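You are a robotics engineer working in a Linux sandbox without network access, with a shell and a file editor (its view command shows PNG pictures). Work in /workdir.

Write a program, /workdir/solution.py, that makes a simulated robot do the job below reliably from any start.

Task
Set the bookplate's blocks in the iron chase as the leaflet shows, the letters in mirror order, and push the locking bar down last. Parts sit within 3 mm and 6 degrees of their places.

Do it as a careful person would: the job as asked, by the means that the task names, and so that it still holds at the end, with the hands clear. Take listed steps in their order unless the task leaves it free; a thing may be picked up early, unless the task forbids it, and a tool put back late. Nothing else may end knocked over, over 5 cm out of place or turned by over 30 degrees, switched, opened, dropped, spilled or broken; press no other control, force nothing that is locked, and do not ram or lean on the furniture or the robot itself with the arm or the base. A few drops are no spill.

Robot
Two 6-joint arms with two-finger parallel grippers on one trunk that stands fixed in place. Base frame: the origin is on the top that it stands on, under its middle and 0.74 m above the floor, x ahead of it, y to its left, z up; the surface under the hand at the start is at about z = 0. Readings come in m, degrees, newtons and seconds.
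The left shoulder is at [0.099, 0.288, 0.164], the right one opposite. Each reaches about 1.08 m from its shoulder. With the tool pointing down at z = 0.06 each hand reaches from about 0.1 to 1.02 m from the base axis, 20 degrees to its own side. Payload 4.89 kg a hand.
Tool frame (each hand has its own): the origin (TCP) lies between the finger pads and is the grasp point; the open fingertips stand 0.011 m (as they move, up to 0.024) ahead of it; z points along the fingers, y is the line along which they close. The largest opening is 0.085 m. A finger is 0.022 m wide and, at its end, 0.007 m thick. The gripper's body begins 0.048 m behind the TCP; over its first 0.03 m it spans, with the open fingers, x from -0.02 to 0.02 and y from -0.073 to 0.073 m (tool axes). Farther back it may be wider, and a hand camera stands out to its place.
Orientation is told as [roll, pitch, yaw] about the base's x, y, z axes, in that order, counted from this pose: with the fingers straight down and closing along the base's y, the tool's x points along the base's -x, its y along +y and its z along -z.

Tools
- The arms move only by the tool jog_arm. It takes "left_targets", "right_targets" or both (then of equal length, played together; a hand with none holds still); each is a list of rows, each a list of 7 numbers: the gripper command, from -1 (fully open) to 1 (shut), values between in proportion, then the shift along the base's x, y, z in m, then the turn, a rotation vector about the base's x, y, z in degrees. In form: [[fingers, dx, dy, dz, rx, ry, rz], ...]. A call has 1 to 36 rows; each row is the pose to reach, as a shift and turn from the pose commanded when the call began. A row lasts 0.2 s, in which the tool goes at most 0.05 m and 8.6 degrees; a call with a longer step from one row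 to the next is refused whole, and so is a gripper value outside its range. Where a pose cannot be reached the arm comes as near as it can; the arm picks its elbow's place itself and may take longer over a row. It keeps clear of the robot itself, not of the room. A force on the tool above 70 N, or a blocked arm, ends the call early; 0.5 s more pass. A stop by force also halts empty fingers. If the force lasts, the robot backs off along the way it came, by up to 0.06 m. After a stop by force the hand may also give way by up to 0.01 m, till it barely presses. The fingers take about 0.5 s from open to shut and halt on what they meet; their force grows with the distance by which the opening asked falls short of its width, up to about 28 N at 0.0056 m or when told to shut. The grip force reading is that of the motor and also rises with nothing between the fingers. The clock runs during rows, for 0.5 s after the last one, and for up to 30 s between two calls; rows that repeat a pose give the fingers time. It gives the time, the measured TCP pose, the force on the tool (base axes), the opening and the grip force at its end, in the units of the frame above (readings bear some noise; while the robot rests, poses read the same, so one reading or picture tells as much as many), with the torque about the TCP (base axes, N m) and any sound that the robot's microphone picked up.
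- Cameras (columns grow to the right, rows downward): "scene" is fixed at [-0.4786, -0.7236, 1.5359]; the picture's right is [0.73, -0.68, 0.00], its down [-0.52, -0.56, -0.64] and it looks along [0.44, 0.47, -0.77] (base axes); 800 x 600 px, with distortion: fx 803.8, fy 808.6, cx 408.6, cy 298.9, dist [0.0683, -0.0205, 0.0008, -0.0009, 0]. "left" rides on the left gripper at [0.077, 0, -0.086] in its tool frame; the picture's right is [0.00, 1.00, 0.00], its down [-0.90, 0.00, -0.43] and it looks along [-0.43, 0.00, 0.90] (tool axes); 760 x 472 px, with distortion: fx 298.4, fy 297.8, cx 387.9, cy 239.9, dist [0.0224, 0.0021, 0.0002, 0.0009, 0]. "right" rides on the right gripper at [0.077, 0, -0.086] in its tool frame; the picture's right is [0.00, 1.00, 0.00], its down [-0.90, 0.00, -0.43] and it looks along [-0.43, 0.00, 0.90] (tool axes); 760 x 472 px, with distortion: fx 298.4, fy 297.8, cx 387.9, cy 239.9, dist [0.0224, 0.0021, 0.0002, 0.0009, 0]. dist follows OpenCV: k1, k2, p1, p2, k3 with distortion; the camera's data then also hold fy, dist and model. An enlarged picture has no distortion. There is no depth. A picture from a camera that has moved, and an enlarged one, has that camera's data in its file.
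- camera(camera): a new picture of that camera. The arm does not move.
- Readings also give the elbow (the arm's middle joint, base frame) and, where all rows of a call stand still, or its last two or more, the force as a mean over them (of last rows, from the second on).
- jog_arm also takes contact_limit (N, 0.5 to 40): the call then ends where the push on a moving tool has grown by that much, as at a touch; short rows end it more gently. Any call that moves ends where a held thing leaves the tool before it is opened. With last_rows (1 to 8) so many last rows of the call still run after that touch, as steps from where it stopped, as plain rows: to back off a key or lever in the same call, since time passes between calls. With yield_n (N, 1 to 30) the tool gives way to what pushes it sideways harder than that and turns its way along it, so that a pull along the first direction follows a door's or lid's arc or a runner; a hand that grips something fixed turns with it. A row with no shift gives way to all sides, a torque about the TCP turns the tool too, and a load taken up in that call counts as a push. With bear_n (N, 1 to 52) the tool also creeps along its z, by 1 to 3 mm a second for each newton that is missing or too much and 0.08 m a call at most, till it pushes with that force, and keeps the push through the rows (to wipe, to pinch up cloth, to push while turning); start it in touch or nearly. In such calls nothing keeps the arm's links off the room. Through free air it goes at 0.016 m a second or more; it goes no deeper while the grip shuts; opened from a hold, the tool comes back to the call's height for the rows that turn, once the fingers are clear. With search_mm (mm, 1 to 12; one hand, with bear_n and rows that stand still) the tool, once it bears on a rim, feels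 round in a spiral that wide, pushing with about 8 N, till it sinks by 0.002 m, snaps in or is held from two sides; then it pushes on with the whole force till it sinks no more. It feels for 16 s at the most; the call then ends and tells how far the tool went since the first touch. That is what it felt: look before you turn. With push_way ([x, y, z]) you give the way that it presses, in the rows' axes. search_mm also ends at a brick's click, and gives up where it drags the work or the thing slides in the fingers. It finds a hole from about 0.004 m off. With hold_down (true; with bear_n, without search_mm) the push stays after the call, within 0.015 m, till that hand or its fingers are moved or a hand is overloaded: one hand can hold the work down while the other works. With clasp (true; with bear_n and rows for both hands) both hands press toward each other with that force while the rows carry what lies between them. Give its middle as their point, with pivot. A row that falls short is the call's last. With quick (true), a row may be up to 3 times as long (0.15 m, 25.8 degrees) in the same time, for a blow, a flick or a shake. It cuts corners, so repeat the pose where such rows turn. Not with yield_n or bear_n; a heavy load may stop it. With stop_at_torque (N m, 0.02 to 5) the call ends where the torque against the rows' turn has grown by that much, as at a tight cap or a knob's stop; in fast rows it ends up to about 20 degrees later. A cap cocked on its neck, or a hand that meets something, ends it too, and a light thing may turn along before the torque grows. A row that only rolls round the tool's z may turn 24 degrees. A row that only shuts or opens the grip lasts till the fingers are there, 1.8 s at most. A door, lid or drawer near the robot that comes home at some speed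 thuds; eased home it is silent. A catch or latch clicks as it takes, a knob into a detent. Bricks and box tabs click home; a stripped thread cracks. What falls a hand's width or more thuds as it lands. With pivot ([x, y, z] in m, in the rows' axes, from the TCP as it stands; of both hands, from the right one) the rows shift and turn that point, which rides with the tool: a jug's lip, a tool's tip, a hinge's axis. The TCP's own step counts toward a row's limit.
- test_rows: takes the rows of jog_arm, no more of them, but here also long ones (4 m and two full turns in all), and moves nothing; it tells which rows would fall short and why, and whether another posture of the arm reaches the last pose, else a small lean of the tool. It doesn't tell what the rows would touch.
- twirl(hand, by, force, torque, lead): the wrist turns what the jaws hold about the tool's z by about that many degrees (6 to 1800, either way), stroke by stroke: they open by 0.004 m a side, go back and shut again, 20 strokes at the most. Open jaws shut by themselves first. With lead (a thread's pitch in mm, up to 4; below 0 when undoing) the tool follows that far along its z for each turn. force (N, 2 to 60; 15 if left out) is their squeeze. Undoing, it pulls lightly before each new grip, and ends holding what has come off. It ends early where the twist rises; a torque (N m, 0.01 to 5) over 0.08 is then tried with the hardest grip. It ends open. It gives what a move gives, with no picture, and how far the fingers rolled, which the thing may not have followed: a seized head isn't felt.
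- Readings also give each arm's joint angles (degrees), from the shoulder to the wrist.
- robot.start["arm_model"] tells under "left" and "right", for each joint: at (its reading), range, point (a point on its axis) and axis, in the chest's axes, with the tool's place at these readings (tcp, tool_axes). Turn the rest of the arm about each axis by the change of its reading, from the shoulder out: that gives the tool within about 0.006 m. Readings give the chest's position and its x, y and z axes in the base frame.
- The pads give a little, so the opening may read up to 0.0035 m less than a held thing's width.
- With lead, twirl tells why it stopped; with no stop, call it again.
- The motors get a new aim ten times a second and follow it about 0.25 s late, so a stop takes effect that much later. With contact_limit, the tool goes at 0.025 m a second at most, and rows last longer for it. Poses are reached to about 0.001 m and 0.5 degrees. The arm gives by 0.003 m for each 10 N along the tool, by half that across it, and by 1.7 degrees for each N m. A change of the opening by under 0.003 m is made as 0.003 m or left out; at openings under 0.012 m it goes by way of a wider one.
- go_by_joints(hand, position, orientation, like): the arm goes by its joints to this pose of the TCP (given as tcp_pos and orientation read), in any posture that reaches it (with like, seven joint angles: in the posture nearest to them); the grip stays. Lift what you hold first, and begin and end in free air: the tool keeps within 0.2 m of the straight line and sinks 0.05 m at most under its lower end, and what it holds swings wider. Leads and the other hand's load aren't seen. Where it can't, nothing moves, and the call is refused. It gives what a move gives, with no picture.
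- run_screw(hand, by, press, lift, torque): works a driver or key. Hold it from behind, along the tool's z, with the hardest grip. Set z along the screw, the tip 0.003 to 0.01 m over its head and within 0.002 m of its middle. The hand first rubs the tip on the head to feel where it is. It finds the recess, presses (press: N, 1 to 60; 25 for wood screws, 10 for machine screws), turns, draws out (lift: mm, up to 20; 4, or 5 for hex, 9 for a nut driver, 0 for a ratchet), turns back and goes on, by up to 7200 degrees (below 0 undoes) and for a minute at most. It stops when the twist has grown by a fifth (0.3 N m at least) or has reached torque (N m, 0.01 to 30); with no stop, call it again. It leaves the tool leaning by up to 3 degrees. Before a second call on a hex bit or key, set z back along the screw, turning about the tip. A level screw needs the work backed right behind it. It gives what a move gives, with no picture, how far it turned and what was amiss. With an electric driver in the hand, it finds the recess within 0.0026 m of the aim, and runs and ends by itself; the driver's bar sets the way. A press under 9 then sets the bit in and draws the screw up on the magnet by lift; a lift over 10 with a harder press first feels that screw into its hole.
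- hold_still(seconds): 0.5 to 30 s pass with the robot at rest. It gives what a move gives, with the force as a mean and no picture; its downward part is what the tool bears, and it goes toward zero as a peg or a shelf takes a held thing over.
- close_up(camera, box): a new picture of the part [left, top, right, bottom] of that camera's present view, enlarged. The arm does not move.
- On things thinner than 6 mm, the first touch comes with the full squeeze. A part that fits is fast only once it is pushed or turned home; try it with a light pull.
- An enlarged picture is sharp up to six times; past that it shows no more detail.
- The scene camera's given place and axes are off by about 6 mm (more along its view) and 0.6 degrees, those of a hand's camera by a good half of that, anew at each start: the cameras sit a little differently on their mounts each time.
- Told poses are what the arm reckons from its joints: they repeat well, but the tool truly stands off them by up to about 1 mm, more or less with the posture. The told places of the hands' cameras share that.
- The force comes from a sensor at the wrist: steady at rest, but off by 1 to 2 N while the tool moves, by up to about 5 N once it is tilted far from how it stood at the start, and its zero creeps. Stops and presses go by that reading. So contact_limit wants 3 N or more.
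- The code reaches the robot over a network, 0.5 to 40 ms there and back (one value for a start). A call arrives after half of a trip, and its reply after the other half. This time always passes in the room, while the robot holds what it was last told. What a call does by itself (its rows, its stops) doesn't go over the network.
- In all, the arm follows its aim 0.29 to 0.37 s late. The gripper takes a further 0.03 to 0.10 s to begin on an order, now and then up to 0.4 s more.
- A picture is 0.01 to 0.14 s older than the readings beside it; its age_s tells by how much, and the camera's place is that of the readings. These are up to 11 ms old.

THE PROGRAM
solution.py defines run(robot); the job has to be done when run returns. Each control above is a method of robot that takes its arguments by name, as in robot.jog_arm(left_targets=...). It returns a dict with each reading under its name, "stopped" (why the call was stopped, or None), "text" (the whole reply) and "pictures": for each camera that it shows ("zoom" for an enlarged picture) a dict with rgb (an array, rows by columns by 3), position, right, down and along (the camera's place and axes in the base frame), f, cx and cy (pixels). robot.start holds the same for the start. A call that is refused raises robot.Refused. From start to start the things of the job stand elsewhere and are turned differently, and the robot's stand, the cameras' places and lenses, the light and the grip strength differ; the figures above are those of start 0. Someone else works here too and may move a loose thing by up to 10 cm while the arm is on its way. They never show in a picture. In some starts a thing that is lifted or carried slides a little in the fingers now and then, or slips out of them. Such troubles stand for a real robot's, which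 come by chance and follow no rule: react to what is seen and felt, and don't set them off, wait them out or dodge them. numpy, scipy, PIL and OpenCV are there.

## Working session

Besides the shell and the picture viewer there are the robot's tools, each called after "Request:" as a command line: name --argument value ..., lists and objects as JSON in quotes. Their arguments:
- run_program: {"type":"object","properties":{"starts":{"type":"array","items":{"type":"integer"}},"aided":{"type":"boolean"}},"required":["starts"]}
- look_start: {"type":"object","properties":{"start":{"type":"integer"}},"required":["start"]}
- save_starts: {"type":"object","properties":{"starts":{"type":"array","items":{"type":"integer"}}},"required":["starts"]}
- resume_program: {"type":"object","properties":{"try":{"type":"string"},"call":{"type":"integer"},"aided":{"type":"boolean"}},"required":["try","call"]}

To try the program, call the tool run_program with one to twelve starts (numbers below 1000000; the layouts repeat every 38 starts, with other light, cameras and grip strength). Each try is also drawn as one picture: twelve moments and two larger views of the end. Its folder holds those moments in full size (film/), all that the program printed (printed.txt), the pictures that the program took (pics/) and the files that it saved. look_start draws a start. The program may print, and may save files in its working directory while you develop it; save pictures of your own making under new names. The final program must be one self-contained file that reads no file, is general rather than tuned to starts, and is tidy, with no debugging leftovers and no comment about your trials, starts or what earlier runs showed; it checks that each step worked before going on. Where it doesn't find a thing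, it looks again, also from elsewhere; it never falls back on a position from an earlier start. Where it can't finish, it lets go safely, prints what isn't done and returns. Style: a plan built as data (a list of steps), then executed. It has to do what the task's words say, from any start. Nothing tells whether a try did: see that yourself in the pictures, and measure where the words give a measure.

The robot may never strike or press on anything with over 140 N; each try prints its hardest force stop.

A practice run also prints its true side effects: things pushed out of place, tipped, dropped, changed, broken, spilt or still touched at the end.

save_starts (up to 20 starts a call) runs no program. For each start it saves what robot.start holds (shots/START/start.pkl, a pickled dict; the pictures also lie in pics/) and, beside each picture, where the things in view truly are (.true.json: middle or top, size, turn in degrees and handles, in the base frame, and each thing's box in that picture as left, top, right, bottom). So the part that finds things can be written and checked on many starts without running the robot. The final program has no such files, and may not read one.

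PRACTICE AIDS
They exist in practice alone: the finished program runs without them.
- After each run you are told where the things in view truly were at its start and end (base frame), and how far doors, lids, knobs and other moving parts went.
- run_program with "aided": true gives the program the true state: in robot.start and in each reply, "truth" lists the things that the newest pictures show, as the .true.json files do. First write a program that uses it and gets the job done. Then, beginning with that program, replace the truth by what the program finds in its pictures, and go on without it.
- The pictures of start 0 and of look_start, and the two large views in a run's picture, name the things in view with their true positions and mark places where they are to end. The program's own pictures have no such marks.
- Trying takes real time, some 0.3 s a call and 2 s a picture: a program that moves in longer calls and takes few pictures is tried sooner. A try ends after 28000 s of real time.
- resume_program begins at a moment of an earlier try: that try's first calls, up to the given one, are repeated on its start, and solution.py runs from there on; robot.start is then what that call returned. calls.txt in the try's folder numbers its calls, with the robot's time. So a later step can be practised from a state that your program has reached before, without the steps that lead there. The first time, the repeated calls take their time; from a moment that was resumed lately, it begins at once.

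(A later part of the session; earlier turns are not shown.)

Request:
run_program --starts '[0,1,3,5,10,20,25]'

```text
start 0: the program ran to its end; ended at 1025 s after 672 calls; force stops 0; side effects: none; picture: runs/018_start0/film.png
truly, at the start (base frame, m): iron chase middle [0.266, 0.028, 0.009], turned -76.0 degrees; letter e block middle [0.47, 0.224, 0.01], turned -4.0 degrees; letter x block middle [0.4, 0.209, 0.02], turned 18.0 degrees; blank space block middle [0.154, 0.251, 0.01], turned -26.0 degrees; letter l block middle [0.206, 0.291, 0.02], turned 170.0 degrees; letter i block middle [0.409, 0.273, 0.02], turned -78.0 degrees; letter b block middle [0.27, 0.152, 0.01], turned -81.0 degrees; letter r block middle [0.432, 0.369, 0.02], turned -114.0 degrees; letter i block middle [0.243, 0.342, 0.02], turned 121.0 degrees; letter s block middle [0.326, 0.254, 0.02], turned 35.0 degrees; fern block middle [0.426, -0.202, 0.02], turned -84.0 degrees; flower block middle [0.417, -0.112, 0.02], turned 79.0 degrees; flower block middle [0.429, -0.313, 0.017], turned -67.0 degrees; spacing strip middle [0.273, -0.226, 0.015], turned 83.0 degrees; bookplate leaflet middle [0.598, 0.05, 0.133], turned -95.0 degrees; block board middle [0.335, -0.2, 0.004], turned -90.0 degrees
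truly, at the end (base frame, m): iron chase middle [0.266, 0.028, 0.009], turned -76.0 degrees; letter e block middle [0.262, -0.045, 0.018], turned -76.0 degrees; letter x block middle [0.257, -0.024, 0.018], turned -76.0 degrees; blank space block middle [0.252, -0.006, 0.016], turned -76.0 degrees; letter l block middle [0.248, 0.009, 0.018], turned -76.0 degrees; letter i block middle [0.231, 0.076, 0.018], turned -76.0 degrees; letter b block middle [0.241, 0.039, 0.018], turned -76.0 degrees; letter r block middle [0.235, 0.059, 0.018], turned -76.0 degrees; letter i block middle [0.245, 0.023, 0.018], turned 104.0 degrees; letter s block middle [0.228, 0.089, 0.018], turned -76.0 degrees; fern block middle [0.3, 0.036, 0.018], turned -76.0 degrees; flower block middle [0.313, -0.016, 0.018], turned 104.0 degrees; flower block middle [0.286, 0.089, 0.018], turned -76.0 degrees; spacing strip middle [0.268, 0.028, 0.013], turned 104.0 degrees; locking bar middle [0.219, 0.015, 0.026], turned 104.0 degrees
908 chase [ 0.4 -0.1  0.6] -0.09 fit 0.97
 600  908   proof True I [1. 1. 0. 0.] like 0.78
 603  914 hover S [-0.5 -0.  -0.7] [0.2 0.2 0.1] fit 0.73 like 0.84/0.80
 605  919 gripped S gap 34.0 of 34.0 [-0.6  0.6  0.3]
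 611  926 chase [ 0.2 -0.5 -0.1] 0.0 fit 0.49
 612  926 in hand S [-0.8  1.  -0. ] [-0.   0.   0.2] 0.58/0.60 [-0.2  0.9 -0.8] [0.  0.9 0.2] 0.60/0.61
 615  933   bump [1. 0. 0.] True [ 0.8 -3.2 15.2] [-0.7  2.1 -0.7]
 618  940   bump [0. 1. 0.] True [0.4 1.2 3.1] [-1.7  1.2 -0.2]
 620  943   bump [-0. -0. -1.] True [0.  0.9 1.2] [-0.3  0.5  0.1]
 628  950 chase [-0.5  0.2  0.3] 0.0 fit 0.85
 628  950   proof True S [2. 1. 0. 0.] like 0.74
 631  954 hover bar [-0.1 -0.1 -0.5] [-0.2 -0.1 -0.9] fit 0.95 like 0.71/0.77
 633  959 gripped bar gap 15.6 of 16.0 [-0.7  0.2  0.4]
 639  966 chase [1.1 0.8 0.1] 0.06 fit 0.69
 640  966 in hand bar [ 0.9 -1.1 -0. ] [ 0.  -0.  -0.7] 0.84/0.54 [ 0.3 -0.5 -1.2] [ 1.5 -0.  -0.7] 0.94/0.56
 643  972   beside False [-3.8  0.5 14.9] [-2.3  0.3 -0.4]
 645  979   bump [1. 0. 0.] True [ 1.2  1.1 10.3] [-1.   1.3 -0.3]
 647  984   levelled False [1.  1.  6.9] tilt 0.4 [-1.6  2.   2.1]
 648  985   down True [0.7 0.7 6.2] [-0.5  1.1  0.4]
 656  992 chase [0.6 0.1 1.1] -0.05 fit 0.85
 656  992   proof True bar [0. 0. 0. 0.] like 0.64
 660 1001   knob at [-0.1 -0.2  6.3]
 661 1006   pressed 50 tip z 46.0 [218.4  12.5  69.9] [-9.6  7.7 50.3]
 662 1008   lifted [-0.1  1.6 21.8]
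 662 1008   proud 1.3877787807814457e-14
 668 1012 chase [ 0.  -0.1  0.8] -0.01 fit 0.78
All blocks are set and the bar is locked.
 672 1024 END cpu 101 wall 1069
....................................................................................................................................................................................................................................................................................................................................................................................................................................................................................................................................................................................................................................................................................................................................................................................................................................................................................................................................

start 1: the program ran to its end; ended at 1071 s after 697 calls; force stops 0; side effects: none; picture: runs/018_start1/film.png
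truly, at the start (base frame, m): iron chase middle [0.295, -0.055, 0.009], turned -99.0 degrees; letter e block middle [0.346, 0.226, 0.02], turned 101.0 degrees; letter x block middle [0.36, 0.275, 0.02], turned -179.0 degrees; blank space block middle [0.127, 0.102, 0.01], turned 155.0 degrees; letter l block middle [0.144, 0.271, 0.012], turned -153.0 degrees; letter i block middle [0.464, 0.194, 0.006], turned 16.0 degrees; letter b block middle [0.424, 0.153, 0.02], turned -130.0 degrees; letter r block middle [0.287, 0.088, 0.02], turned -165.0 degrees; letter i block middle [0.265, 0.299, 0.006], turned -171.0 degrees; letter s block middle [0.443, 0.301, 0.008], turned -117.0 degrees; fern block middle [0.347, -0.3, 0.02], turned -85.0 degrees; flower block middle [0.367, -0.216, 0.02], turned 166.0 degrees; flower block middle [0.393, -0.411, 0.018], turned -133.0 degrees; spacing strip middle [0.28, -0.3, 0.015], turned -92.0 degrees; locking bar middle [0.178, -0.295, 0.02], turned 90.0 degrees; bookplate leaflet middle [0.592, -0.108, 0.133], turned -88.0 degrees
truly, at the end (base frame, m): iron chase middle [0.296, -0.056, 0.009], turned -99.0 degrees; letter e block middle [0.262, -0.121, 0.018], turned -99.0 degrees; letter x block middle [0.266, -0.1, 0.018], turned -99.0 degrees; blank space block middle [0.269, -0.081, 0.016], turned 81.0 degrees; letter l block middle [0.271, -0.066, 0.018], turned -99.0 degrees; letter i block middle [0.283, 0.002, 0.018], turned 81.0 degrees; letter b block middle [0.276, -0.036, 0.018], turned -99.0 degrees; letter r block middle [0.28, -0.015, 0.018], turned -99.0 degrees; letter i block middle [0.274, -0.052, 0.018], turned 81.0 degrees; letter s block middle [0.285, 0.016, 0.018], turned -99.0 degrees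; fern block middle [0.33, -0.062, 0.018], turned -99.0 degrees; flower block middle [0.339, -0.009, 0.018], turned -99.0 degrees; flower block middle [0.321, -0.115, 0.018], turned -99.0 degrees; spacing strip middle [0.297, -0.056, 0.013], turned -99.0 degrees; locking bar middle [0.247, -0.048, 0.026], turned 81.0 degrees

 624  951 chase [0.1 0.2 0.5] 0.01 fit 0.91
 624  951   proof True I [2. 1. 0. 0.] like 0.74
 627  957 hover S [-0.4  0.5 -0.3] [-0.4  0.1 -0. ] fit 0.55 like 0.80/0.85
 629  962 gripped S gap 34.0 of 34.0 [ 1.2  0.  -0.6]
 635  969 chase [-1.9 -1.  -0.1] -0.11 fit 0.59
 636  969 in hand S [-1.5  1.1 -0. ] [-0.   0.   0.4] 0.56/0.83 [-0.1  1.2 -2.1] [0.  1.1 0.3] 0.57/0.83
 639  977   bump [1. 0. 0.] True [ 2.1 -2.9 15.1] [ 1.8  2.2 -0.7]
 642  985   bump [0. 1. 0.] True [1.5 0.5 2.9] [ 0.3  0.9 -0.9]
 644  988   bump [-0. -0. -1.] True [1.3 0.5 1.5] [ 1.1  0.6 -0.4]
 652  994 chase [ 0.2 -0.2  0.4] 0.11 fit 0.91
 652  994   proof True S [2. 0. 0. 0.] like 0.74
 655  999 hover bar [-0.4  1.2 -0. ] [-0.   0.2 -0.7] fit 0.89 like 0.91/0.93
 657 1004 gripped bar gap 15.7 of 16.0 [ 0.7 -0.3  0.9]
 663 1010 chase [ 0.9 -0.  -0.5] -0.03 fit 0.98
 664 1010 in hand bar [-0.6  1.  -0. ] [ 0.   0.  -0.6] 0.86/0.76 [ 0.3  0.1 -1.6] [ 1.2  0.  -0.6] 0.94/0.81
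 667 1016   beside False [-4.2  1.2 15.6] [ 0.   0.6 -0.6]
 669 1023   bump [1. 0. 0.] True [0.7 1.7 9.9] [ 0.9  0.9 -0.4]
 671 1027   levelled False [0.3 1.4 6. ] tilt 0.1 [1.3 1.6 0.9]
 672 1029   down False [0.3 1.4 6. ] [0.5 1.6 5.1]
 680 1036 chase [-0.2 -0.   0.3] 0.0 fit 0.82
 680 1036   proof True bar [0. 0. 0. 0.] like 0.88
 684 1045   knob at [ 0.2 -0.   6.4]
 685 1050   pressed 50 tip z 45.9 [246.3 -47.6  69.8] [-6.8  8.6 48.9]
 686 1052   lifted [-0.4  1.  20.8]
 686 1052   proud -0.09999999999998899
 692 1056 chase [0.2 0.2 0.5] 0.01 fit 0.85
All blocks are set and the bar is locked.
 697 1071 END cpu 106 wall 1101
....................................................................................................................................................................................................................................................................................................................................................................................................................................................................................................................................................................................................................................................................................................................................................................................................................................................................................................................................

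start 3: the program ran to its end; ended at 1117 s after 664 calls; force stops 0; side effects: none; picture: runs/018_start3/film.png
truly, at the start (base frame, m): iron chase middle [0.359, 0.052, 0.009], turned -8.0 degrees; letter e block middle [0.343, 0.19, 0.02], turned -166.0 degrees; letter x block middle [0.455, 0.348, 0.017], turned 153.0 degrees; blank space block middle [0.26, 0.273, 0.018], turned 72.0 degrees; letter l block middle [0.2, 0.399, 0.012], turned -29.0 degrees; letter i block middle [0.288, 0.183, 0.02], turned -108.0 degrees; letter b block middle [0.422, 0.249, 0.02], turned -176.0 degrees; letter r block middle [0.256, 0.36, 0.02], turned -68.0 degrees; letter s block middle [0.396, 0.193, 0.02], turned 57.0 degrees; fern block middle [0.213, -0.092, 0.019], turned -105.0 degrees; flower block middle [0.339, -0.109, 0.02], turned 149.0 degrees; flower block middle [0.438, -0.275, 0.02], turned 79.0 degrees; spacing strip middle [0.273, -0.196, 0.015], turned -94.0 degrees; locking bar middle [0.156, -0.237, 0.01], turned -98.0 degrees; bookplate leaflet middle [0.6, 0.087, 0.133], turned -87.0 degrees; type board middle [0.325, 0.28, 0.004], turned -90.0 degrees
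truly, at the end (base frame, m): iron chase middle [0.359, 0.052, 0.009], turned -8.0 degrees; letter e block middle [0.425, 0.021, 0.018], turned -8.0 degrees; letter x block middle [0.404, 0.024, 0.018], turned -8.0 degrees; blank space block middle [0.386, 0.026, 0.016], turned -8.0 degrees; letter l block middle [0.371, 0.028, 0.018], turned -8.0 degrees; letter i block middle [0.356, 0.03, 0.018], turned 172.0 degrees; letter b block middle [0.34, 0.032, 0.018], turned -8.0 degrees; letter r block middle [0.319, 0.035, 0.018], turned -8.0 degrees; letter i block middle [0.302, 0.037, 0.018], turned -8.0 degrees; letter s block middle [0.288, 0.039, 0.018], turned -8.0 degrees; fern block middle [0.364, 0.086, 0.018], turned -8.0 degrees; flower block middle [0.31, 0.094, 0.018], turned 172.0 degrees; flower block middle [0.418, 0.079, 0.018], turned 172.0 degrees; spacing strip middle [0.36, 0.054, 0.013], turned -8.0 degrees; locking bar middle [0.353, 0.003, 0.026], turned 172.0 degrees
 1.  -4.3 15.6] [-1.5 -0.2  0.3]
 587  982   bump [0. 1. 0.] True [0.6 1.7 2.5] [-0.6 -1.  -0.3]
 589  985   bump [-0. -0. -1.] True [0.2 1.5 0.3] [ 0.3 -0.1  0.4]
 597  992 chase [ 0.1  0.  -0.3] -0.01 fit 0.91
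 597  992   proof True S [2. 1. 0. 0.] like 0.74
 598  992 restage rightings bar left lean 30 [0. 0. 1.] left 0 askew False
 600  998 hover bar [ 1.  -0.1  1.5] [-0.   0.8 -0. ] fit 0.47 like 0.71/0.89
 602 1004 gripped bar gap 15.2 of 16.0 [ 0.8  0.6 -0.4]
 608 1015 put down bar [ 140. -140.    7.] True [-0.3  0.6  0.1]
 620 1041 seen bar [ 137.7 -138.5    7.5] yaw 81.4 tilt 0.0 flat 1 like 0.91 fit 0.90 score 4608 [('bar', 90, 2923)] 2
 623 1044 hover bar [-0.9  0.1 -0.1] [-0.1 -0.   0. ] fit 0.90 like 0.78/0.91
 625 1049 gripped bar gap 15.6 of 16.0 [-0.6 -0.5  2.2]
 631 1056 chase [-0.8  0.  -0.7] -0.48 fit 1.00
 632 1056 in hand bar [-0.1  0.6 -0. ] [-0.  0. -0.] 0.74/0.59 [ 0.2 -0.6 -1.9] [ 1.5 -0.  -0.1] 0.97/0.63
 635 1063   beside False [-3.5  1.1 15. ] [-0.7 -0.1 -0.8]
 637 1069   bump [1. 0. 0.] True [-0.3  2.  10.6] [-0.5  0.4 -0.8]
 639 1074   levelled False [-0.9  1.9  6.5] tilt 0.2 [-0.6  0.1  2.6]
 640 1076   down False [-0.7  2.   5.6] [-1.3  0.2  5.4]
 648 1083 chase [-1.   1.4  0.3] -0.02 fit 0.76
 648 1083   proof True bar [ 0.  0.  0. -1.] like 0.93
 652 1093   knob at [0.4 0.6 5.8]
 653 1098   pressed 50 tip z 45.7 [353.    3.6  69.6] [-7.3 -8.6 51.1]
 654 1100   lifted [-0.7 -0.6 20.2]
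 654 1100   proud -0.2999999999999947
 660 1104 chase [-0.1  0.2  0.4] -0.01 fit 0.85
All blocks are set and the bar is locked.
 664 1117 END cpu 97 wall 1102
....................................................................................................................................................................................................................................................................................................................................................................................................................................................................................................................................................................................................................................................................................................................................................................................................................................................................................................................................

start 5: the program ran to its end; ended at 1030 s after 636 calls; force stops 0; side effects: none; picture: runs/018_start5/film.png
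truly, at the start (base frame, m): iron chase middle [0.319, 0.048, 0.009], turned 6.0 degrees; letter e block middle [0.338, 0.299, 0.02], turned 96.0 degrees; letter x block middle [0.423, 0.296, 0.02], turned 114.0 degrees; blank space block middle [0.209, 0.249, 0.018], turned 162.0 degrees; letter l block middle [0.221, 0.401, 0.015], turned 163.0 degrees; letter i block middle [0.382, 0.247, 0.02], turned -62.0 degrees; letter b block middle [0.456, 0.349, 0.017], turned 95.0 degrees; letter r block middle [0.325, 0.342, 0.02], turned -99.0 degrees; letter i block middle [0.252, 0.336, 0.02], turned -124.0 degrees; letter s block middle [0.325, 0.218, 0.02], turned -95.0 degrees; fern block middle [0.333, -0.198, 0.02], turned -70.0 degrees; flower block middle [0.422, -0.149, 0.02], turned 130.0 degrees; flower block middle [0.352, -0.293, 0.02], turned 123.0 degrees; spacing strip middle [0.269, -0.215, 0.015], turned -77.0 degrees; locking bar middle [0.157, -0.28, 0.025], turned -20.0 degrees; bookplate leaflet middle [0.597, 0.095, 0.133], turned -89.0 degrees
truly, at the end (base frame, m): iron chase middle [0.32, 0.048, 0.009], turned 6.0 degrees; letter e block middle [0.391, 0.033, 0.018], turned 6.0 degrees; letter x block middle [0.37, 0.031, 0.018], turned 6.0 degrees; blank space block middle [0.352, 0.029, 0.016], turned -174.0 degrees; letter l block middle [0.336, 0.027, 0.018], turned 6.0 degrees; letter i block middle [0.267, 0.02, 0.018], turned -174.0 degrees; letter b block middle [0.305, 0.024, 0.018], turned 6.0 degrees; letter r block middle [0.284, 0.022, 0.018], turned 6.0 degrees; letter i block middle [0.322, 0.026, 0.018], turned -174.0 degrees; letter s block middle [0.253, 0.018, 0.018], turned 6.0 degrees; fern block middle [0.316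, 0.083, 0.018], turned 6.0 degrees; flower block middle [0.262, 0.076, 0.018], turned -174.0 degrees; flower block middle [0.37, 0.089, 0.018], turned -174.0 degrees; spacing strip middle [0.32, 0.05, 0.013], turned 6.0 degrees; locking bar middle [0.325, -0.002, 0.026], turned 6.0 degrees
chase [ 0.1 -0.2  0.1] -0.07 fit 0.96
 564  908   proof True I [1. 1. 0. 0.] like 0.62
 567  913 hover S [-1.1  0.4 -0.6] [ 1.  -0.1  0.7] fit 0.62 like 0.75/0.77
 569  918 gripped S gap 34.0 of 34.0 [ 0.9 -0.3  0.1]
 575  924 chase [-1.9 -1.2 -0. ] 0.07 fit 0.40
 576  924 in hand S [-2.6 -0.7 -0. ] [-0.  -0.   0.8] 0.64/0.73 [-2.2 -0.7 -0.6] [ 0.  -0.   0.7] 0.67/0.74
 579  933   bump [1. 0. 0.] True [ 1.6 -4.  15.4] [-1.7  0.4  0. ]
 582  940   bump [0. 1. 0.] True [1.4 0.1 3. ] [-0.5 -0.8 -0.1]
 584  944   bump [-0. -0. -1.] True [0.8 0.2 0.9] [0.3 0.5 0.6]
 592  951 chase [-0.1  0.1  0.1] 0.03 fit 0.81
 592  951   proof True S [ 2. -0.  0.  0.] like 0.60
 595  956 hover bar [-0.1  1.3 -0.4] [-0.7  0.1 -0. ] fit 0.86 like 0.83/0.92
 597  961 gripped bar gap 15.6 of 16.0 [ 0.4  0.3 -0.1]
 603  968 chase [ 0.4 -0.  -0.8] -0.02 fit 1.00
 604  968 in hand bar [ 0.3  1.6 -0. ] [-0.  -0.   0.4] 0.62/0.65 [-0.4 -0.3 -3.5] [ 2.  -0.   0.2] 0.98/0.71
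 607  975   beside False [-3.5  1.9 14.6] [-0.1 -0.3 -0.6]
 609  982   bump [1. 0. 0.] True [1.6 1.8 9.8] [-0.3  0.2 -0.2]
 611  987   levelled True [1.3 1.6 8. ] tilt 0.5 [-0.5 -0.1  0.3]
 612  989   down True [1.2 1.5 8. ] [-0.6 -0.1  0.7]
 620  996 chase [ 0.1 -0.2 -0.1] 0.02 fit 0.91
 620  996   proof True bar [0. 0. 0. 0.] like 0.95
 624 1006   knob at [ 0.2 -0.4  6.2]
 625 1010   pressed 50 tip z 45.5 [325.5  -2.   69.4] [-8.3  7.5 49.3]
 626 1013   lifted [-0.4  0.4 20.7]
 626 1013   proud -0.49999999999998657
 632 1017 chase [0.  0.1 0.2] 0.02 fit 0.90
All blocks are set and the bar is locked.
 636 1030 END cpu 94 wall 1029
....................................................................................................................................................................................................................................................................................................................................................................................................................................................................................................................................................................................................................................................................................................................................................................................................................................................................................................................................

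start 10: the program ran to its end; ended at 973 s after 633 calls; force stops 0; side effects: none; picture: runs/018_start10/film.png
truly, at the start (base frame, m): iron chase middle [0.266, 0.038, 0.009], turned -87.0 degrees; letter e block middle [0.433, 0.238, 0.02], turned 47.0 degrees; letter x block middle [0.432, 0.368, 0.02], turned 126.0 degrees; blank space block middle [0.165, 0.256, 0.01], turned -131.0 degrees; letter i block middle [0.456, 0.316, 0.016], turned -89.0 degrees; letter b block middle [0.383, 0.182, 0.02], turned -53.0 degrees; letter r block middle [0.312, 0.231, 0.02], turned -155.0 degrees; letter i block middle [0.152, 0.372, 0.012], turned 118.0 degrees; letter s block middle [0.298, 0.172, 0.017], turned 159.0 degrees; fern block middle [0.347, -0.25, 0.02], turned 57.0 degrees; flower block middle [0.364, -0.132, 0.02], turned 178.0 degrees; flower block middle [0.453, -0.168, 0.02], turned 155.0 degrees; spacing strip middle [0.28, -0.2, 0.015], turned -92.0 degrees; locking bar middle [0.178, -0.28, 0.026], turned 41.0 degrees; bookplate leaflet middle [0.606, 0.04, 0.133], turned -91.0 degrees; type board middle [0.325, 0.28, 0.004], turned -90.0 degrees
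truly, at the end (base frame, m): iron chase middle [0.267, 0.038, 0.009], turned -87.0 degrees; letter e block middle [0.248, -0.033, 0.018], turned -87.0 degrees; letter x block middle [0.247, -0.011, 0.018], turned -87.0 degrees; blank space block middle [0.246, 0.007, 0.016], turned -87.0 degrees; letter l block middle [0.245, 0.023, 0.018], turned -87.0 degrees; letter i block middle [0.244, 0.037, 0.018], turned -87.0 degrees; letter b block middle [0.243, 0.054, 0.018], turned -87.0 degrees; letter r block middle [0.242, 0.075, 0.018], turned -87.0 degrees; letter i block middle [0.241, 0.092, 0.018], turned 93.0 degrees; letter s block middle [0.241, 0.106, 0.018], turned -87.0 degrees; fern block middle [0.301, 0.039, 0.018], turned -87.0 degrees; flower block middle [0.298, 0.093, 0.018], turned -87.0 degrees; flower block middle [0.304, -0.014, 0.018], turned 93.0 degrees; spacing strip middle [0.268, 0.038, 0.013], turned -87.0 degrees; locking bar middle [0.217, 0.035, 0.026], turned 93.0 degrees
 [0.3 0.2 0.2] -0.03 fit 0.97
 561  856   proof True I [1. 0. 0. 0.] like 0.73
 564  862 hover S [ 0.1  0.2 -0.6] [-0.3 -0.6  0.2] fit 0.81 like 0.57/0.78
 566  866 gripped S gap 33.9 of 34.0 [ 0.1 -0.3  1.9]
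 572  874 chase [-0.8 -0.6 -0.7] 0.04 fit 0.96
 573  874 in hand S [ 0.6  0.2 -0. ] [-0.  -0.  -0.7] 0.65/0.85 [-0.3  0.4 -2.1] [ 0.  -2.1 -0.5] 0.80/0.85
 576  882   bump [1. 0. 0.] True [ 2.5 -3.7 15.5] [-0.1  1.6  1.3]
 579  889   bump [0. 1. 0.] True [ 1.8 -0.   2.6] [-0.9  0.4  0.9]
 581  891   bump [-0. -0. -1.] True [ 1.7 -0.1  1.4] [ 0.2 -0.1  0.8]
 589  898 chase [ 0.  -0.1  0.4] -0.04 fit 0.97
 589  898   proof True S [1. 0. 0. 0.] like 0.75
 592  904 hover bar [-0.2 -1.1 -0.4] [ 0.8 -0.4 -0.8] fit 0.89 like 0.68/0.69
 594  909 gripped bar gap 15.7 of 16.0 [ 0.2 -0.2  0.8]
 600  915 chase [ 1.   1.4 -0.3] -0.5 fit 0.74
 601  915 in hand bar [ 0.3 -1.8 -0. ] [ 0.  -0.  -0.8] 0.62/0.56 [-0.5 -0.5 -2.7] [-0.6  0.  -1. ] 0.92/0.64
 604  922   beside False [-4.   0.5 15.3] [-1.6  0.6  0.2]
 606  928   bump [1. 0. 0.] True [0.7 1.2 9.9] [0.3 0.8 0.2]
 608  933   levelled False [-0.   1.1  7.3] tilt 0.4 [0.3 1.  4.5]
 609  934   down True [-0.1  1.1  7.2] [1.  0.5 1.9]
 617  941 chase [-0.7  0.1  0.3] 0.49 fit 0.86
 617  941   proof True bar [0. 0. 0. 0.] like 0.74
 621  950   knob at [-0.2  0.1  7.4]
 622  955   pressed 50 tip z 46.4 [215.8  34.9  70.3] [-11.8   8.9  52.3]
 623  958   lifted [ 0.2  0.6 22.2]
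 623  958   proud 0.40000000000001146
 629  961 chase [-0.1  0.   0.2] 0.06 fit 0.86
All blocks are set and the bar is locked.
 633  973 END cpu 91 wall 1034
....................................................................................................................................................................................................................................................................................................................................................................................................................................................................................................................................................................................................................................................................................................................................................................................................................................................................................................................................

start 20: the program ran to its end; ended at 1171 s after 716 calls; force stops 0; side effects: none; picture: runs/018_start20/film.png
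truly, at the start (base frame, m): iron chase middle [0.3, 0.022, 0.009], turned -98.0 degrees; letter e block middle [0.399, 0.168, 0.017], turned 155.0 degrees; letter x block middle [0.417, 0.376, 0.02], turned 180.0 degrees; blank space block middle [0.214, 0.263, 0.018], turned 10.0 degrees; letter l block middle [0.202, 0.404, 0.009], turned -108.0 degrees; letter i block middle [0.38, 0.235, 0.02], turned -33.0 degrees; letter b block middle [0.322, 0.342, 0.02], turned 48.0 degrees; letter r block middle [0.289, 0.41, 0.011], turned 71.0 degrees; letter i block middle [0.197, 0.336, 0.017], turned -77.0 degrees; letter s block middle [0.344, 0.185, 0.02], turned -36.0 degrees; fern block middle [0.478, -0.283, 0.018], turned 118.0 degrees; flower block middle [0.423, -0.177, 0.02], turned 78.0 degrees; flower block middle [0.386, -0.309, 0.018], turned 105.0 degrees; spacing strip middle [0.28, -0.2, 0.015], turned -92.0 degrees; locking bar middle [0.25, -0.338, 0.01], turned -4.0 degrees; bookplate leaflet middle [0.599, -0.001, 0.133], turned -91.0 degrees
truly, at the end (base frame, m): iron chase middle [0.301, 0.022, 0.009], turned -98.0 degrees; letter e block middle [0.269, -0.044, 0.018], turned -98.0 degrees; letter x block middle [0.272, -0.023, 0.018], turned -98.0 degrees; blank space block middle [0.274, -0.004, 0.016], turned -98.0 degrees; letter l block middle [0.277, 0.011, 0.018], turned -98.0 degrees; letter i block middle [0.279, 0.026, 0.018], turned -98.0 degrees; letter b block middle [0.281, 0.042, 0.018], turned -98.0 degrees; letter r block middle [0.284, 0.063, 0.018], turned -98.0 degrees; letter i block middle [0.286, 0.08, 0.018], turned -98.0 degrees; letter s block middle [0.288, 0.093, 0.018], turned -98.0 degrees; fern block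 middle [0.335, 0.016, 0.018], turned -98.0 degrees; flower block middle [0.327, -0.037, 0.018], turned 82.0 degrees; flower block middle [0.343, 0.07, 0.018], turned 82.0 degrees; spacing strip middle [0.302, 0.021, 0.013], turned -98.0 degrees; locking bar middle [0.252, 0.029, 0.027], turned 82.0 degrees
. 0. 0.] True [ 4.1 -3.6 14.7] [-0.6  2.3 -0.2]
 629 1023   bump [0. 1. 0.] True [ 3.5 -0.3  3.5] [-1.7  0.7  0.4]
 631 1027   bump [-0. -0. -1.] True [ 3.3 -0.1  1. ] [0.  0.3 0.9]
 639 1034 chase [1.  0.6 0.7] -0.15 fit 0.84
 639 1034   proof True S [1. 0. 0. 0.] like 0.75
 640 1034 restage rightings bar left lean 15 [0. 0. 1.] left 0 askew False
 642 1040 hover bar [ 0.7 -0.1  0.3] [ 0.1 -0.8  0.3] fit 0.64 like 0.88/0.92
 644 1045 gripped bar gap 16.1 of 16.0 [-0.5 -0.7  0.3]
 660 1065 put down bar [ 380. -180.   15.] True [ 0.3 -0.3  0.3]
 672 1093 seen bar [ 380.4 -179.1   14.9] yaw 131.5 tilt 0.0 flat 1 like 0.96 fit 0.90 score 3997 [('bar', 90, 2497)] 2
 675 1096 hover bar [ 0.6 -0.1 -0.9] [0.8 0.1 0.1] fit 0.99 like 0.85/0.96
 677 1101 gripped bar gap 15.7 of 16.0 [ 0.5 -0.6  0.8]
 683 1107 chase [-0.4 -0.2  0. ] 0.38 fit 0.69
 684 1107 in hand bar [ 0.7 -2.3 -0. ] [ 0.  -0.  -0.1] 0.80/0.90 [-0.1 -1.4 -1.6] [0.5 0.  0.1] 0.95/0.91
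 687 1114   beside False [-3.9  0.8 15.3] [-2.1  0.7  0.5]
 689 1121   bump [1. 0. 0.] True [ 0.7  0.9 10.1] [-0.4  0.7  0.5]
 691 1126   levelled False [0.1 0.8 7.1] tilt 0.3 [-1.1  0.   5.9]
 692 1128   down False [0.2 0.7 7. ] [-1.9  0.  11. ]
 700 1136 chase [-0.9 -0.8  1.2] 0.26 fit 0.81
 700 1136   proof True bar [0. 0. 0. 0.] like 0.99
 704 1146   knob at [0.  0.1 7.4]
 705 1150   pressed 50 tip z 46.6 [251.2  29.3  70.5] [-8.8 -8.6 50.5]
 706 1153   lifted [ 0.2 -0.6 20.7]
 706 1153   proud 0.6000000000000033
 712 1157 chase [-0.2  0.1  0.8] -0.1 fit 0.88
All blocks are set and the bar is locked.
 716 1171 END cpu 110 wall 1206
....................................................................................................................................................................................................................................................................................................................................................................................................................................................................................................................................................................................................................................................................................................................................................................................................................................................................................................................................

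start 25: the program ran to its end; ended at 998 s after 613 calls; force stops 0; side effects: none; picture: runs/018_start25/film.png
truly, at the start (base frame, m): iron chase middle [0.199, -0.016, 0.009], turned 119.0 degrees; letter e block middle [0.419, 0.18, 0.01], turned 78.0 degrees; letter x block middle [0.292, 0.229, 0.02], turned -119.0 degrees; blank space block middle [0.099, 0.133, 0.01], turned 93.0 degrees; letter i block middle [0.37, 0.137, 0.02], turned -13.0 degrees; letter b block middle [0.325, 0.164, 0.02], turned -130.0 degrees; letter r block middle [0.25, 0.324, 0.02], turned 8.0 degrees; letter i block middle [0.195, 0.297, 0.02], turned -145.0 degrees; letter s block middle [0.241, 0.173, 0.02], turned -98.0 degrees; fern block middle [0.299, -0.256, 0.02], turned -82.0 degrees; flower block middle [0.396, -0.256, 0.02], turned 129.0 degrees; flower block middle [0.426, -0.331, 0.019], turned -89.0 degrees; spacing strip middle [0.219, -0.196, 0.015], turned -174.0 degrees; locking bar middle [0.105, -0.295, 0.025], turned 163.0 degrees; bookplate leaflet middle [0.573, -0.029, 0.133], turned -93.0 degrees; block board middle [0.287, -0.257, 0.004], turned -87.0 degrees
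truly, at the end (base frame, m): iron chase middle [0.199, -0.016, 0.009], turned 118.0 degrees; letter e block middle [0.185, 0.056, 0.018], turned 118.0 degrees; letter x block middle [0.195, 0.037, 0.018], turned 118.0 degrees; blank space block middle [0.204, 0.02, 0.016], turned 118.0 degrees; letter l block middle [0.212, 0.007, 0.018], turned 118.0 degrees; letter i block middle [0.219, -0.006, 0.018], turned -62.0 degrees; letter b block middle [0.226, -0.02, 0.018], turned 118.0 degrees; letter r block middle [0.237, -0.039, 0.018], turned 118.0 degrees; letter i block middle [0.245, -0.054, 0.018], turned 118.0 degrees; letter s block middle [0.251, -0.066, 0.018], turned 118.0 degrees; fern block middle [0.168, -0.032, 0.018], turned 118.0 degrees; flower block middle [0.142, 0.015, 0.018], turned 118.0 degrees; flower block middle [0.194, -0.08, 0.018], turned -62.0 degrees; spacing strip middle [0.197, -0.017, 0.013], turned -62.0 degrees; locking bar middle [0.242, 0.008, 0.026], turned 119.0 degrees
858 chase [-0.2 -0.   0.8] 0.22 fit 0.96
 537  858   proof True I [2. 1. 0. 0.] like 0.57
 544  882 hover S [ 0.1  0.5 -0.4] [-0.5 -0.1  0.2] fit 0.68 like 0.85/0.77
 546  886 gripped S gap 34.1 of 34.0 [-0.7  0.1 -1. ]
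 552  894 chase [ 1.  -0.7 -0.1] -0.36 fit 0.96
 553  894 in hand S [1.1 0.6 0. ] [-0.  -0.  -0.4] 0.64/0.54 [ 0.5  0.3 -1.3] [-0.  -0.8 -0.2] 0.57/0.55
 556  904   bump [1. 0. 0.] True [ 4.3 -3.7 15.4] [ 1.  -2.1 -1.5]
 559  911   bump [0. 1. 0.] True [3.4 0.3 2.9] [ 0.7  0.4 -0.6]
 561  915   bump [-0. -0. -1.] True [3.5 0.2 0.6] [-0.4  0.1 -0.5]
 569  921 chase [ 0.9 -0.8  0.9] 0.03 fit 0.77
 569  921   proof True S [2. 0. 0. 0.] like 0.43
 572  926 hover bar [-0.8 -1.9  0.1] [-0.2 -0.1 -0.5] fit 0.87 like 0.81/0.87
 574  930 gripped bar gap 15.6 of 16.0 [-1.4 -0.4 -0.4]
 580  937 chase [0.9 0.9 0.1] -0.09 fit 0.72
 581  937 in hand bar [-0.3 -2.3 -0. ] [ 0.   0.  -0.1] 0.90/0.66 [ 0.8 -1.2 -1.9] [-2.4  0.  -0.1] 0.99/0.68
 584  944   beside False [-4.1 -0.4 15. ] [ 1.2  1.5 -0.9]
 586  951   bump [1. 0. 0.] True [ 0.4  1.1 10.5] [ 0.2 -1.1 -1.3]
 588  954   levelled True [-0.   0.8  8.3] tilt 1.2 [-0.7 -3.  -0.7]
 589  956   down True [0.1 0.8 8.3] [-0.6 -2.2 -0.6]
 597  964 chase [ 0.  -0.2  0.7] 0.05 fit 0.97
 597  964   proof True bar [0. 1. 0. 1.] like 0.85
 601  973   knob at [0.3 0.2 8.1]
 602  978   pressed 50 tip z 45.8 [247.1   9.4  69.7] [ 2.5 17.1 50. ]
 603  980   lifted [-3.4 -1.5 21.1]
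 603  980   proud -0.19999999999999185
 609  984 chase [-0.  0.  1.] 0.01 fit 0.97
All blocks are set and the bar is locked.
 613  998 END cpu 87 wall 1065
....................................................................................................................................................................................................................................................................................................................................................................................................................................................................................................................................................................................................................................................................................................................................................................................................................................................................................................................................
```

View /workdir/runs/018_start25/film.png

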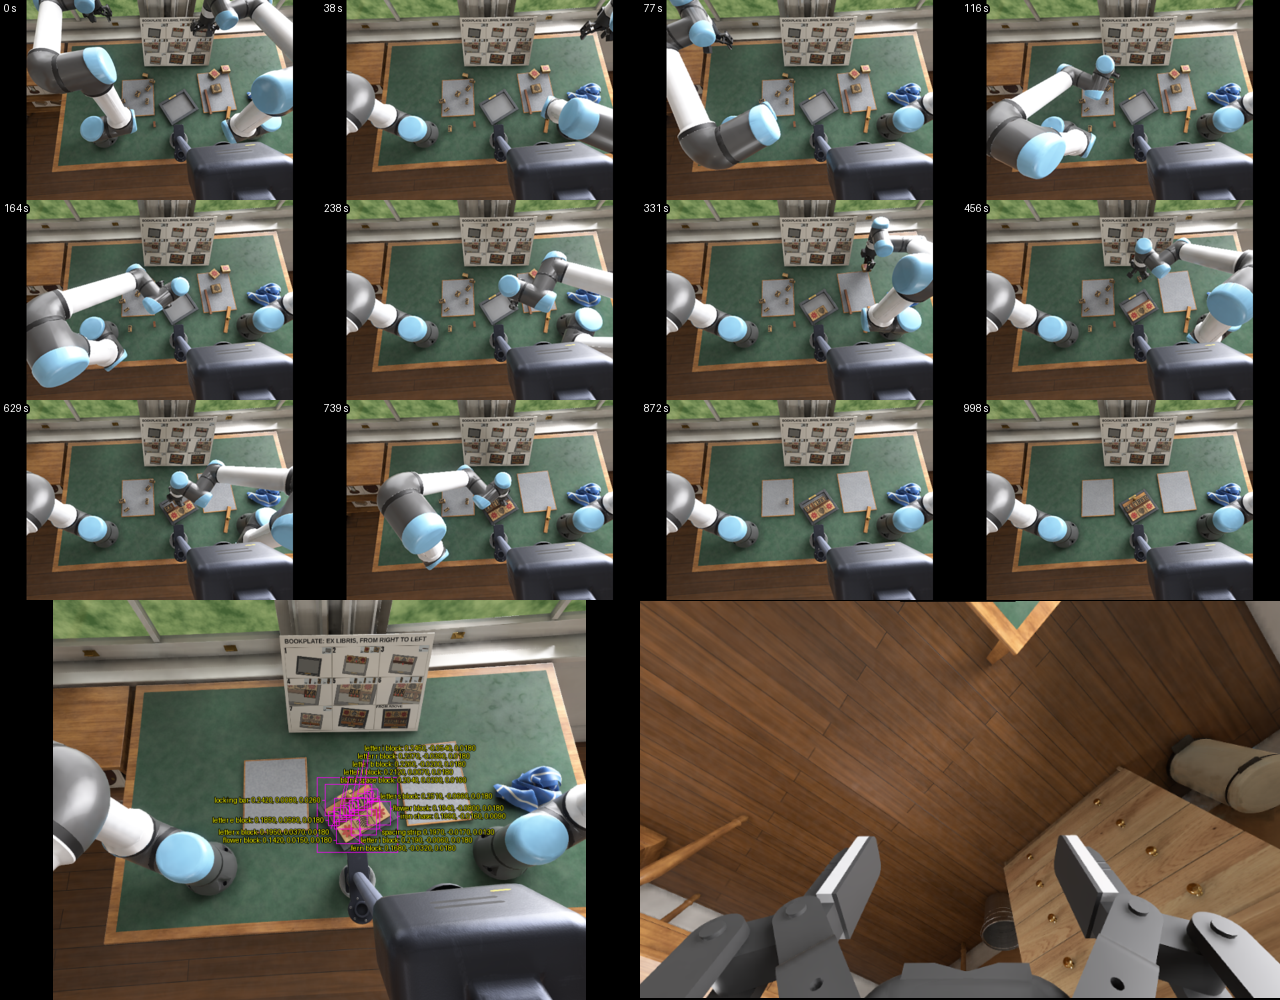

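```bash
cd /workdir && cp -r src tmp/src_018 && for r in runs/018_*; do echo == $r; grep -h "Trying\|not in its\|rival\|blocked\|nothing at\|survey\|calibrated\|proof False\|Stopped\|reply: [^N]" $r/printed.txt | cut -c1-170; done
```

```text
== runs/018_start0
  25   39 survey chase 0.72 [267.5  27.5   0. ] -78 2 boards 1 cloths
  37   55 calibrated right [265.8  27.3   0.7] -75.4 [96.8 88.5 94.7 97.2]
  55   92 calibrated left [266.   26.7   0.6] -76.2 [97.6 91.  91.5 94.4]
== runs/018_start1
  25   40 survey chase 0.82 [292.5 -55.    0. ] -99 2 boards 1 cloths
  37   56 calibrated right [294.3 -55.4   0.9] -99.2 [97.5 94.  93.2 97.2]
  55   93 calibrated left [295.1 -55.2   0.1] -99.9 [91.1 90.1 90.9 90. ]
== runs/018_start10
  25   40 survey chase 0.77 [262.5  35.    0. ] -86 2 boards 1 cloths
  37   55 calibrated right [266.1  37.2  -0.1] -87.2 [97.5 96.1 97.  97.2]
  55   92 calibrated left [266.   37.8  -0. ] -87.7 [95.2 92.6 94.7 93.2]
Trying again: the flower block no longer lies where it did
 225  331 survey chase 0.73 [265.   37.5   0. ] -86 2 boards 1 cloths
 237  343 nothing at [ -3.8 123.8  16. ]
== runs/018_start20
  25   42 survey chase 0.78 [300.   17.5   0. ] -99 2 boards 1 cloths
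  37   57 calibrated right [300.3  22.1   0.5] -98.1 [91.6 94.  81.8 84.6]
  55   94 calibrated left [300.6  21.7   0.3] -98.5 [87.5 89.4 93.2 94.7]
== runs/018_start25
  25   42 survey chase 0.56 [195. -20.   0.] 119 2 boards 1 cloths
  37   57 calibrated right [199.1 -16.8   0.5] 118.6 [94.9 96.2 96.2 97.4]
  55   94 calibrated left [199.3 -16.    0.7] 118.3 [97.5 91.4 95.5 97.3]
 495  797   blocked [-6.2 -4.4  4. ] [ 0.3 -0.8  0.1]
== runs/018_start3
  25   42 survey chase 0.69 [360.  45.   0.] -7 2 boards 1 cloths
  37   58 calibrated right [359.   51.9   0. ] -7.9 [95.8 86.8 97.  97.1]
  55   94 calibrated left [360.   50.3  -0.5] -7.4 [97.6 89.4 94.7 97.3]
== runs/018_start5
  25   42 survey chase 0.76 [320.  50.   0.] 7 2 boards 1 cloths
  37   57 calibrated right [318.8  47.5   0.4] 6.3 [97.6 95.4 97.  96.9]
  55   94 calibrated left [319.2  47.9  -0.4] 6.4 [97.5 90.6 97.  97.3]
Trying again: the L block no longer lies where it did
 380  611 survey chase 0.73 [317.5  47.5   0. ] 5 2 boards 1 cloths
 386  619   proof False space [1. 3. 0. 0.] like 0.94
 392  624   proof False space [-0.  3.  0.  0.] like 0.93
The space block is not in its place.
Trying again: the space block can't be gripped where it lies
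 419  678 survey chase 0.70 [320.   47.5   0. ] 7 2 boards 1 cloths
```

```bash
cd /workdir && ls runs/018_start20 runs/018_start20/film | head -50; grep -h "in hand" runs/018_*/printed.txt | cut -c11- | awk '{print}' | python3 -c "
import sys,re
for l in sys.stdin:
    n=[float(x) for x in re.findall(r'-?\d+\.\d*',l)]
    if n[6]<0.45 or abs(n[0])>2.5 or abs(n[10])>4.2 or abs(n[12])>4 or abs(n[11])>3: print(l.rstrip())
"; echo; grep -h "bump" runs/018_*/printed.txt | python3 -c "
import sys,re,numpy as np
D={}
for l in sys.stdin:
    n=[float(x) for x in re.findall(r'-?\d+\.\d*',l)]
    k=int(np.argmax(np.abs(n[:3]))); D.setdefault(k,[]).append(n[3+k])
for k in D: print(k,len(D[k]),np.percentile(D[k],[0,5,50,95,100]))
"
```

```text
runs/018_start20:
calls.txt
film
film.png
pics
printed.txt
rec.pkl
solution.py

runs/018_start20/film:
00_0s.png
01_38s.png
02_88s.png
03_130s.png
04_185s.png
05_268s.png
06_419s.png
07_586s.png
08_727s.png
09_850s.png
10_1048s.png
11_1171s.png
in hand I [-3.1  1.  -0. ] [ 0. -0. -0.] 0.65/0.62 [-0.6  0.7 -3.8] [-0.   1.5 -0.1] 0.84/0.64
in hand flower [-0.7 -0.1 -0. ] [0.  0.  0.1] 0.39/0.87 [-0.  -0.  -1.2] [-0.  -1.1  0.3] 0.59/0.89
in hand strip [ 1.1  0.3 -0. ] [-0.  -0.   0.2] 0.22/0.76 [ 1.3  0.4 -8. ] [-0.  -4.1 -0.1] 0.80/0.92
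in hand X [ 1.4 -0.  -0. ] [-0.   0.  -0.6] 0.44/0.84 [ 0.1  0.2 -2.2] [ 0.  -1.  -0.9] 0.56/0.85
in hand space [-1.3  1.2 -0. ] [-0.  -0.  -0.3] 0.46/0.52 [ 1.9  0.8 -4.9] [-0.   2.  -0.6] 0.92/0.59
in hand flower [ 2.   0.3 -0. ] [-0.  -0.  -0.3] 0.34/0.79 [ 1.2  0.2 -1.3] [ 0.  -0.4 -0.3] 0.62/0.83
in hand strip [ 1.   0.6 -0. ] [-0. -0. -0.] 0.69/0.72 [ 0.9 -0.2 -8.9] [ 0.   0.1 -0. ] 0.82/0.81
in hand I [-1.7  1.5 -0. ] [-0.   0.   0.4] 0.81/0.83 [-0.4  1.3 -2. ] [-0.  12.1 -0.2] 0.81/0.80
in hand flower [-1.4  0.8 -0. ] [ 0.   0.  -0.4] 0.34/0.84 [ 0.1  0.8 -1.9] [ 0. -1. -0.] 0.62/0.88
in hand X [ 1.   0.4 -0. ] [ 0.   0.  -0.1] 0.47/0.51 [-0.9  0.1 -3.2] [-0.  -5.7 -0.2] 0.54/0.51
in hand B [ 2.3  0.2 -0. ] [-0.   0.  -0.1] 0.46/0.46 [ 0.9  0.1 -2.1] [ 0.  -4.8 -0. ] 0.54/0.45
in hand R [-2.6  0.3 -0. ] [-0.   0.   0.2] 0.61/0.80 [-1.2  0.7 -2.5] [0.  1.1 0. ] 0.51/0.88
in hand I [-0.2  0.9 -0. ] [0.  0.  0.1] 0.67/0.93 [-0.4  1.1 -1.3] [-0.  6.  0.] 0.76/0.91
in hand flower [ 1.3  0.5 -0. ] [-0.  -0.  -0.1] 0.41/0.84 [-0.5  0.3 -1.9] [ 0.   0.6 -0.2] 0.77/0.90
in hand strip [ 1.6 -0.5 -0. ] [ 0.  -0.  -0.6] 0.54/0.79 [ 1.6 -0.1 -6.2] [ 0.   1.1 -0.2] 1.00/0.84
in hand X [ 2.4 -0.9 -0. ] [0.  0.  0.2] 0.44/0.81 [ 0.3 -0.6 -3.6] [-0.  -1.   0.5] 0.50/0.86
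in hand space [ 0.6 -0.3 -0. ] [ 0.  -0.  -0.3] 0.50/0.40 [ 3.9  0.5 -5.1] [ 0.   1.4 -0.2] 0.87/0.47
in hand I [1.2 0.1 0. ] [ 0.   0.  -0.3] 0.40/0.63 [-0.1  0.5 -0.5] [0.  8.5 0.3] 0.76/0.67
in hand S [-1.5 -0.1 -0. ] [-0.  -0.   0.8] 0.76/0.67 [ 1.6 -0.2 -4. ] [0.  6.1 0.2] 0.70/0.59
in hand fern [ 0.5 -0.4 -0. ] [-0.  -0.   0.1] 0.38/0.67 [ 1.2 -0.4 -1.5] [ 0.  -0.4  0. ] 0.59/0.68
in hand flower [ 0.4  0.2 -0. ] [-0. -0.  0.] 0.33/0.85 [ 1.1  0.3 -1.4] [ 0.  -0.  -0.2] 0.59/0.90
in hand strip [ 0.9 -0.1 -0. ] [ 0.  -0.   0.2] 0.55/0.80 [ 0.6 -0.5 -5.6] [-0.   2.3 -0. ] 0.98/0.86
in hand X [ 1.6 -0.2 -0. ] [-0.  0. -0.] 0.36/0.82 [ 0.1 -0.2 -2.5] [ 0.  -0.5 -0.3] 0.58/0.85
in hand R [-2.2 -0.5 -0. ] [ 0.  -0.  -0.2] 0.42/0.74 [-0.4 -0.6 -3.1] [ 0.   1.6 -0. ] 0.48/0.77
in hand S [-2.6 -0.7 -0. ] [-0.  -0.   0.8] 0.64/0.73 [-2.2 -0.7 -0.6] [ 0.  -0.   0.7] 0.67/0.74

0 98 [-2.3   -1.015  1.     3.475  4.7  ]
1 84 [-0.9 -0.5  0.5  1.7  2.3]
2 93 [-0.6  -0.44  1.1   2.34  4.  ]
```

```bash
cd /workdir && cat > t_ins.py <<'EOF'
import sys,re,glob,numpy as np
np.set_printoptions(precision=1,suppress=True,linewidth=170)
num=lambda l:[float(x) for x in re.findall(r'-?\d+\.\d*',l)]
R=[]
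for f in sorted(glob.glob(sys.argv[1]+'/printed.txt')):
    cur=None
    for l in open(f):
        if 'in hand' in l: cur=dict(f=f,name=l.split()[4],h=num(l),b={})
        elif cur and 'bump' in l: n=num(l); k=int(np.argmax(np.abs(n[:3]))); cur['b'][k]=n[3+k]
        elif cur and 'proof True' in l and l.split()[4]==cur['name']: cur['p']=num(l); R.append(cur); cur=None
for fam in (['flower','fern'],list('EXLIBRS'),['space'],['strip'],['bar']):
    A=[]
    for r in R:
        if r['name'] not in fam: continue
        h=r['h']; ap=h[6]>0.3; e=r['b'][0]-r['p'][0]; ey=r['b'].get(1,np.nan)-r['p'][1]
        A.append([e-ap*h[0],e-ap*h[0]+h[0],e-ap*h[0]+h[8],ey-ap*h[1],ey,r['b'].get(2,np.nan),h[10]])
    A=np.array(A); print(fam[0],len(A),'x none/firm/slid, y none/firm, z touch, z slid\n  mean',A.mean(0),'\n  sd  ',A.std(0),'\n  min ',A.min(0),'\n  max ',A.max(0))
EOF
python3 t_ins.py 'runs/018_*'
```

```text
flower 21 x none/firm/slid, y none/firm, z touch, z slid
  mean [ 0.   0.2  0.6  0.2  0.4  1.1 -1.1] 
  sd   [0.9 1.2 0.8 0.6 0.6 0.7 0.7] 
  min  [-1.7 -1.2 -1.  -0.7 -0.7 -0.  -2.2] 
  max  [1.9 2.4 1.8 2.1 2.3 2.3 0.5]
E 56 x none/firm/slid, y none/firm, z touch, z slid
  mean [ 0.8  0.7  0.6 -0.1  0.2  1.1 -1.5] 
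  sd   [0.8 1.5 1.  0.7 0.8 0.8 1.2] 
  min  [-0.9 -2.3 -1.9 -1.5 -1.8 -0.5 -4. ] 
  max  [3.  3.7 2.4 2.  2.3 4.  1.7]
space 7 x none/firm/slid, y none/firm, z touch, z slid
  mean [ 0.2  0.2  1.5 -0.6 -0.3  0.1 -3.2] 
  sd   [1.3 1.1 1.2 0.6 0.8 0.5 1.2] 
  min  [-2.6 -2.  -0.2 -1.5 -2.  -0.5 -5.1] 
  max  [ 1.8  1.3  3.7  0.3  0.7  1.  -1.7]
strip 7 x none/firm/slid, y none/firm, z touch, z slid
  mean [ 0.7  1.4  1.3  nan  nan  0.4 -5.4] 
  sd   [0.5 1.  0.9 nan nan 0.5 2.3] 
  min  [-0.1 -0.2 -0.3  nan  nan -0.6 -8.9] 
  max  [ 1.7  2.6  2.3  nan  nan  1.1 -3. ]
bar 7 x none/firm/slid, y none/firm, z touch, z slid
  mean [ 0.5  0.7  0.6  nan  nan  nan -2.1] 
  sd   [0.5 0.6 0.7 nan nan nan 0.7] 
  min  [-0.2 -0.3 -0.1  nan  nan  nan -3.5] 
  max  [ 1.3  1.6  1.6  nan  nan  nan -1.2]
```

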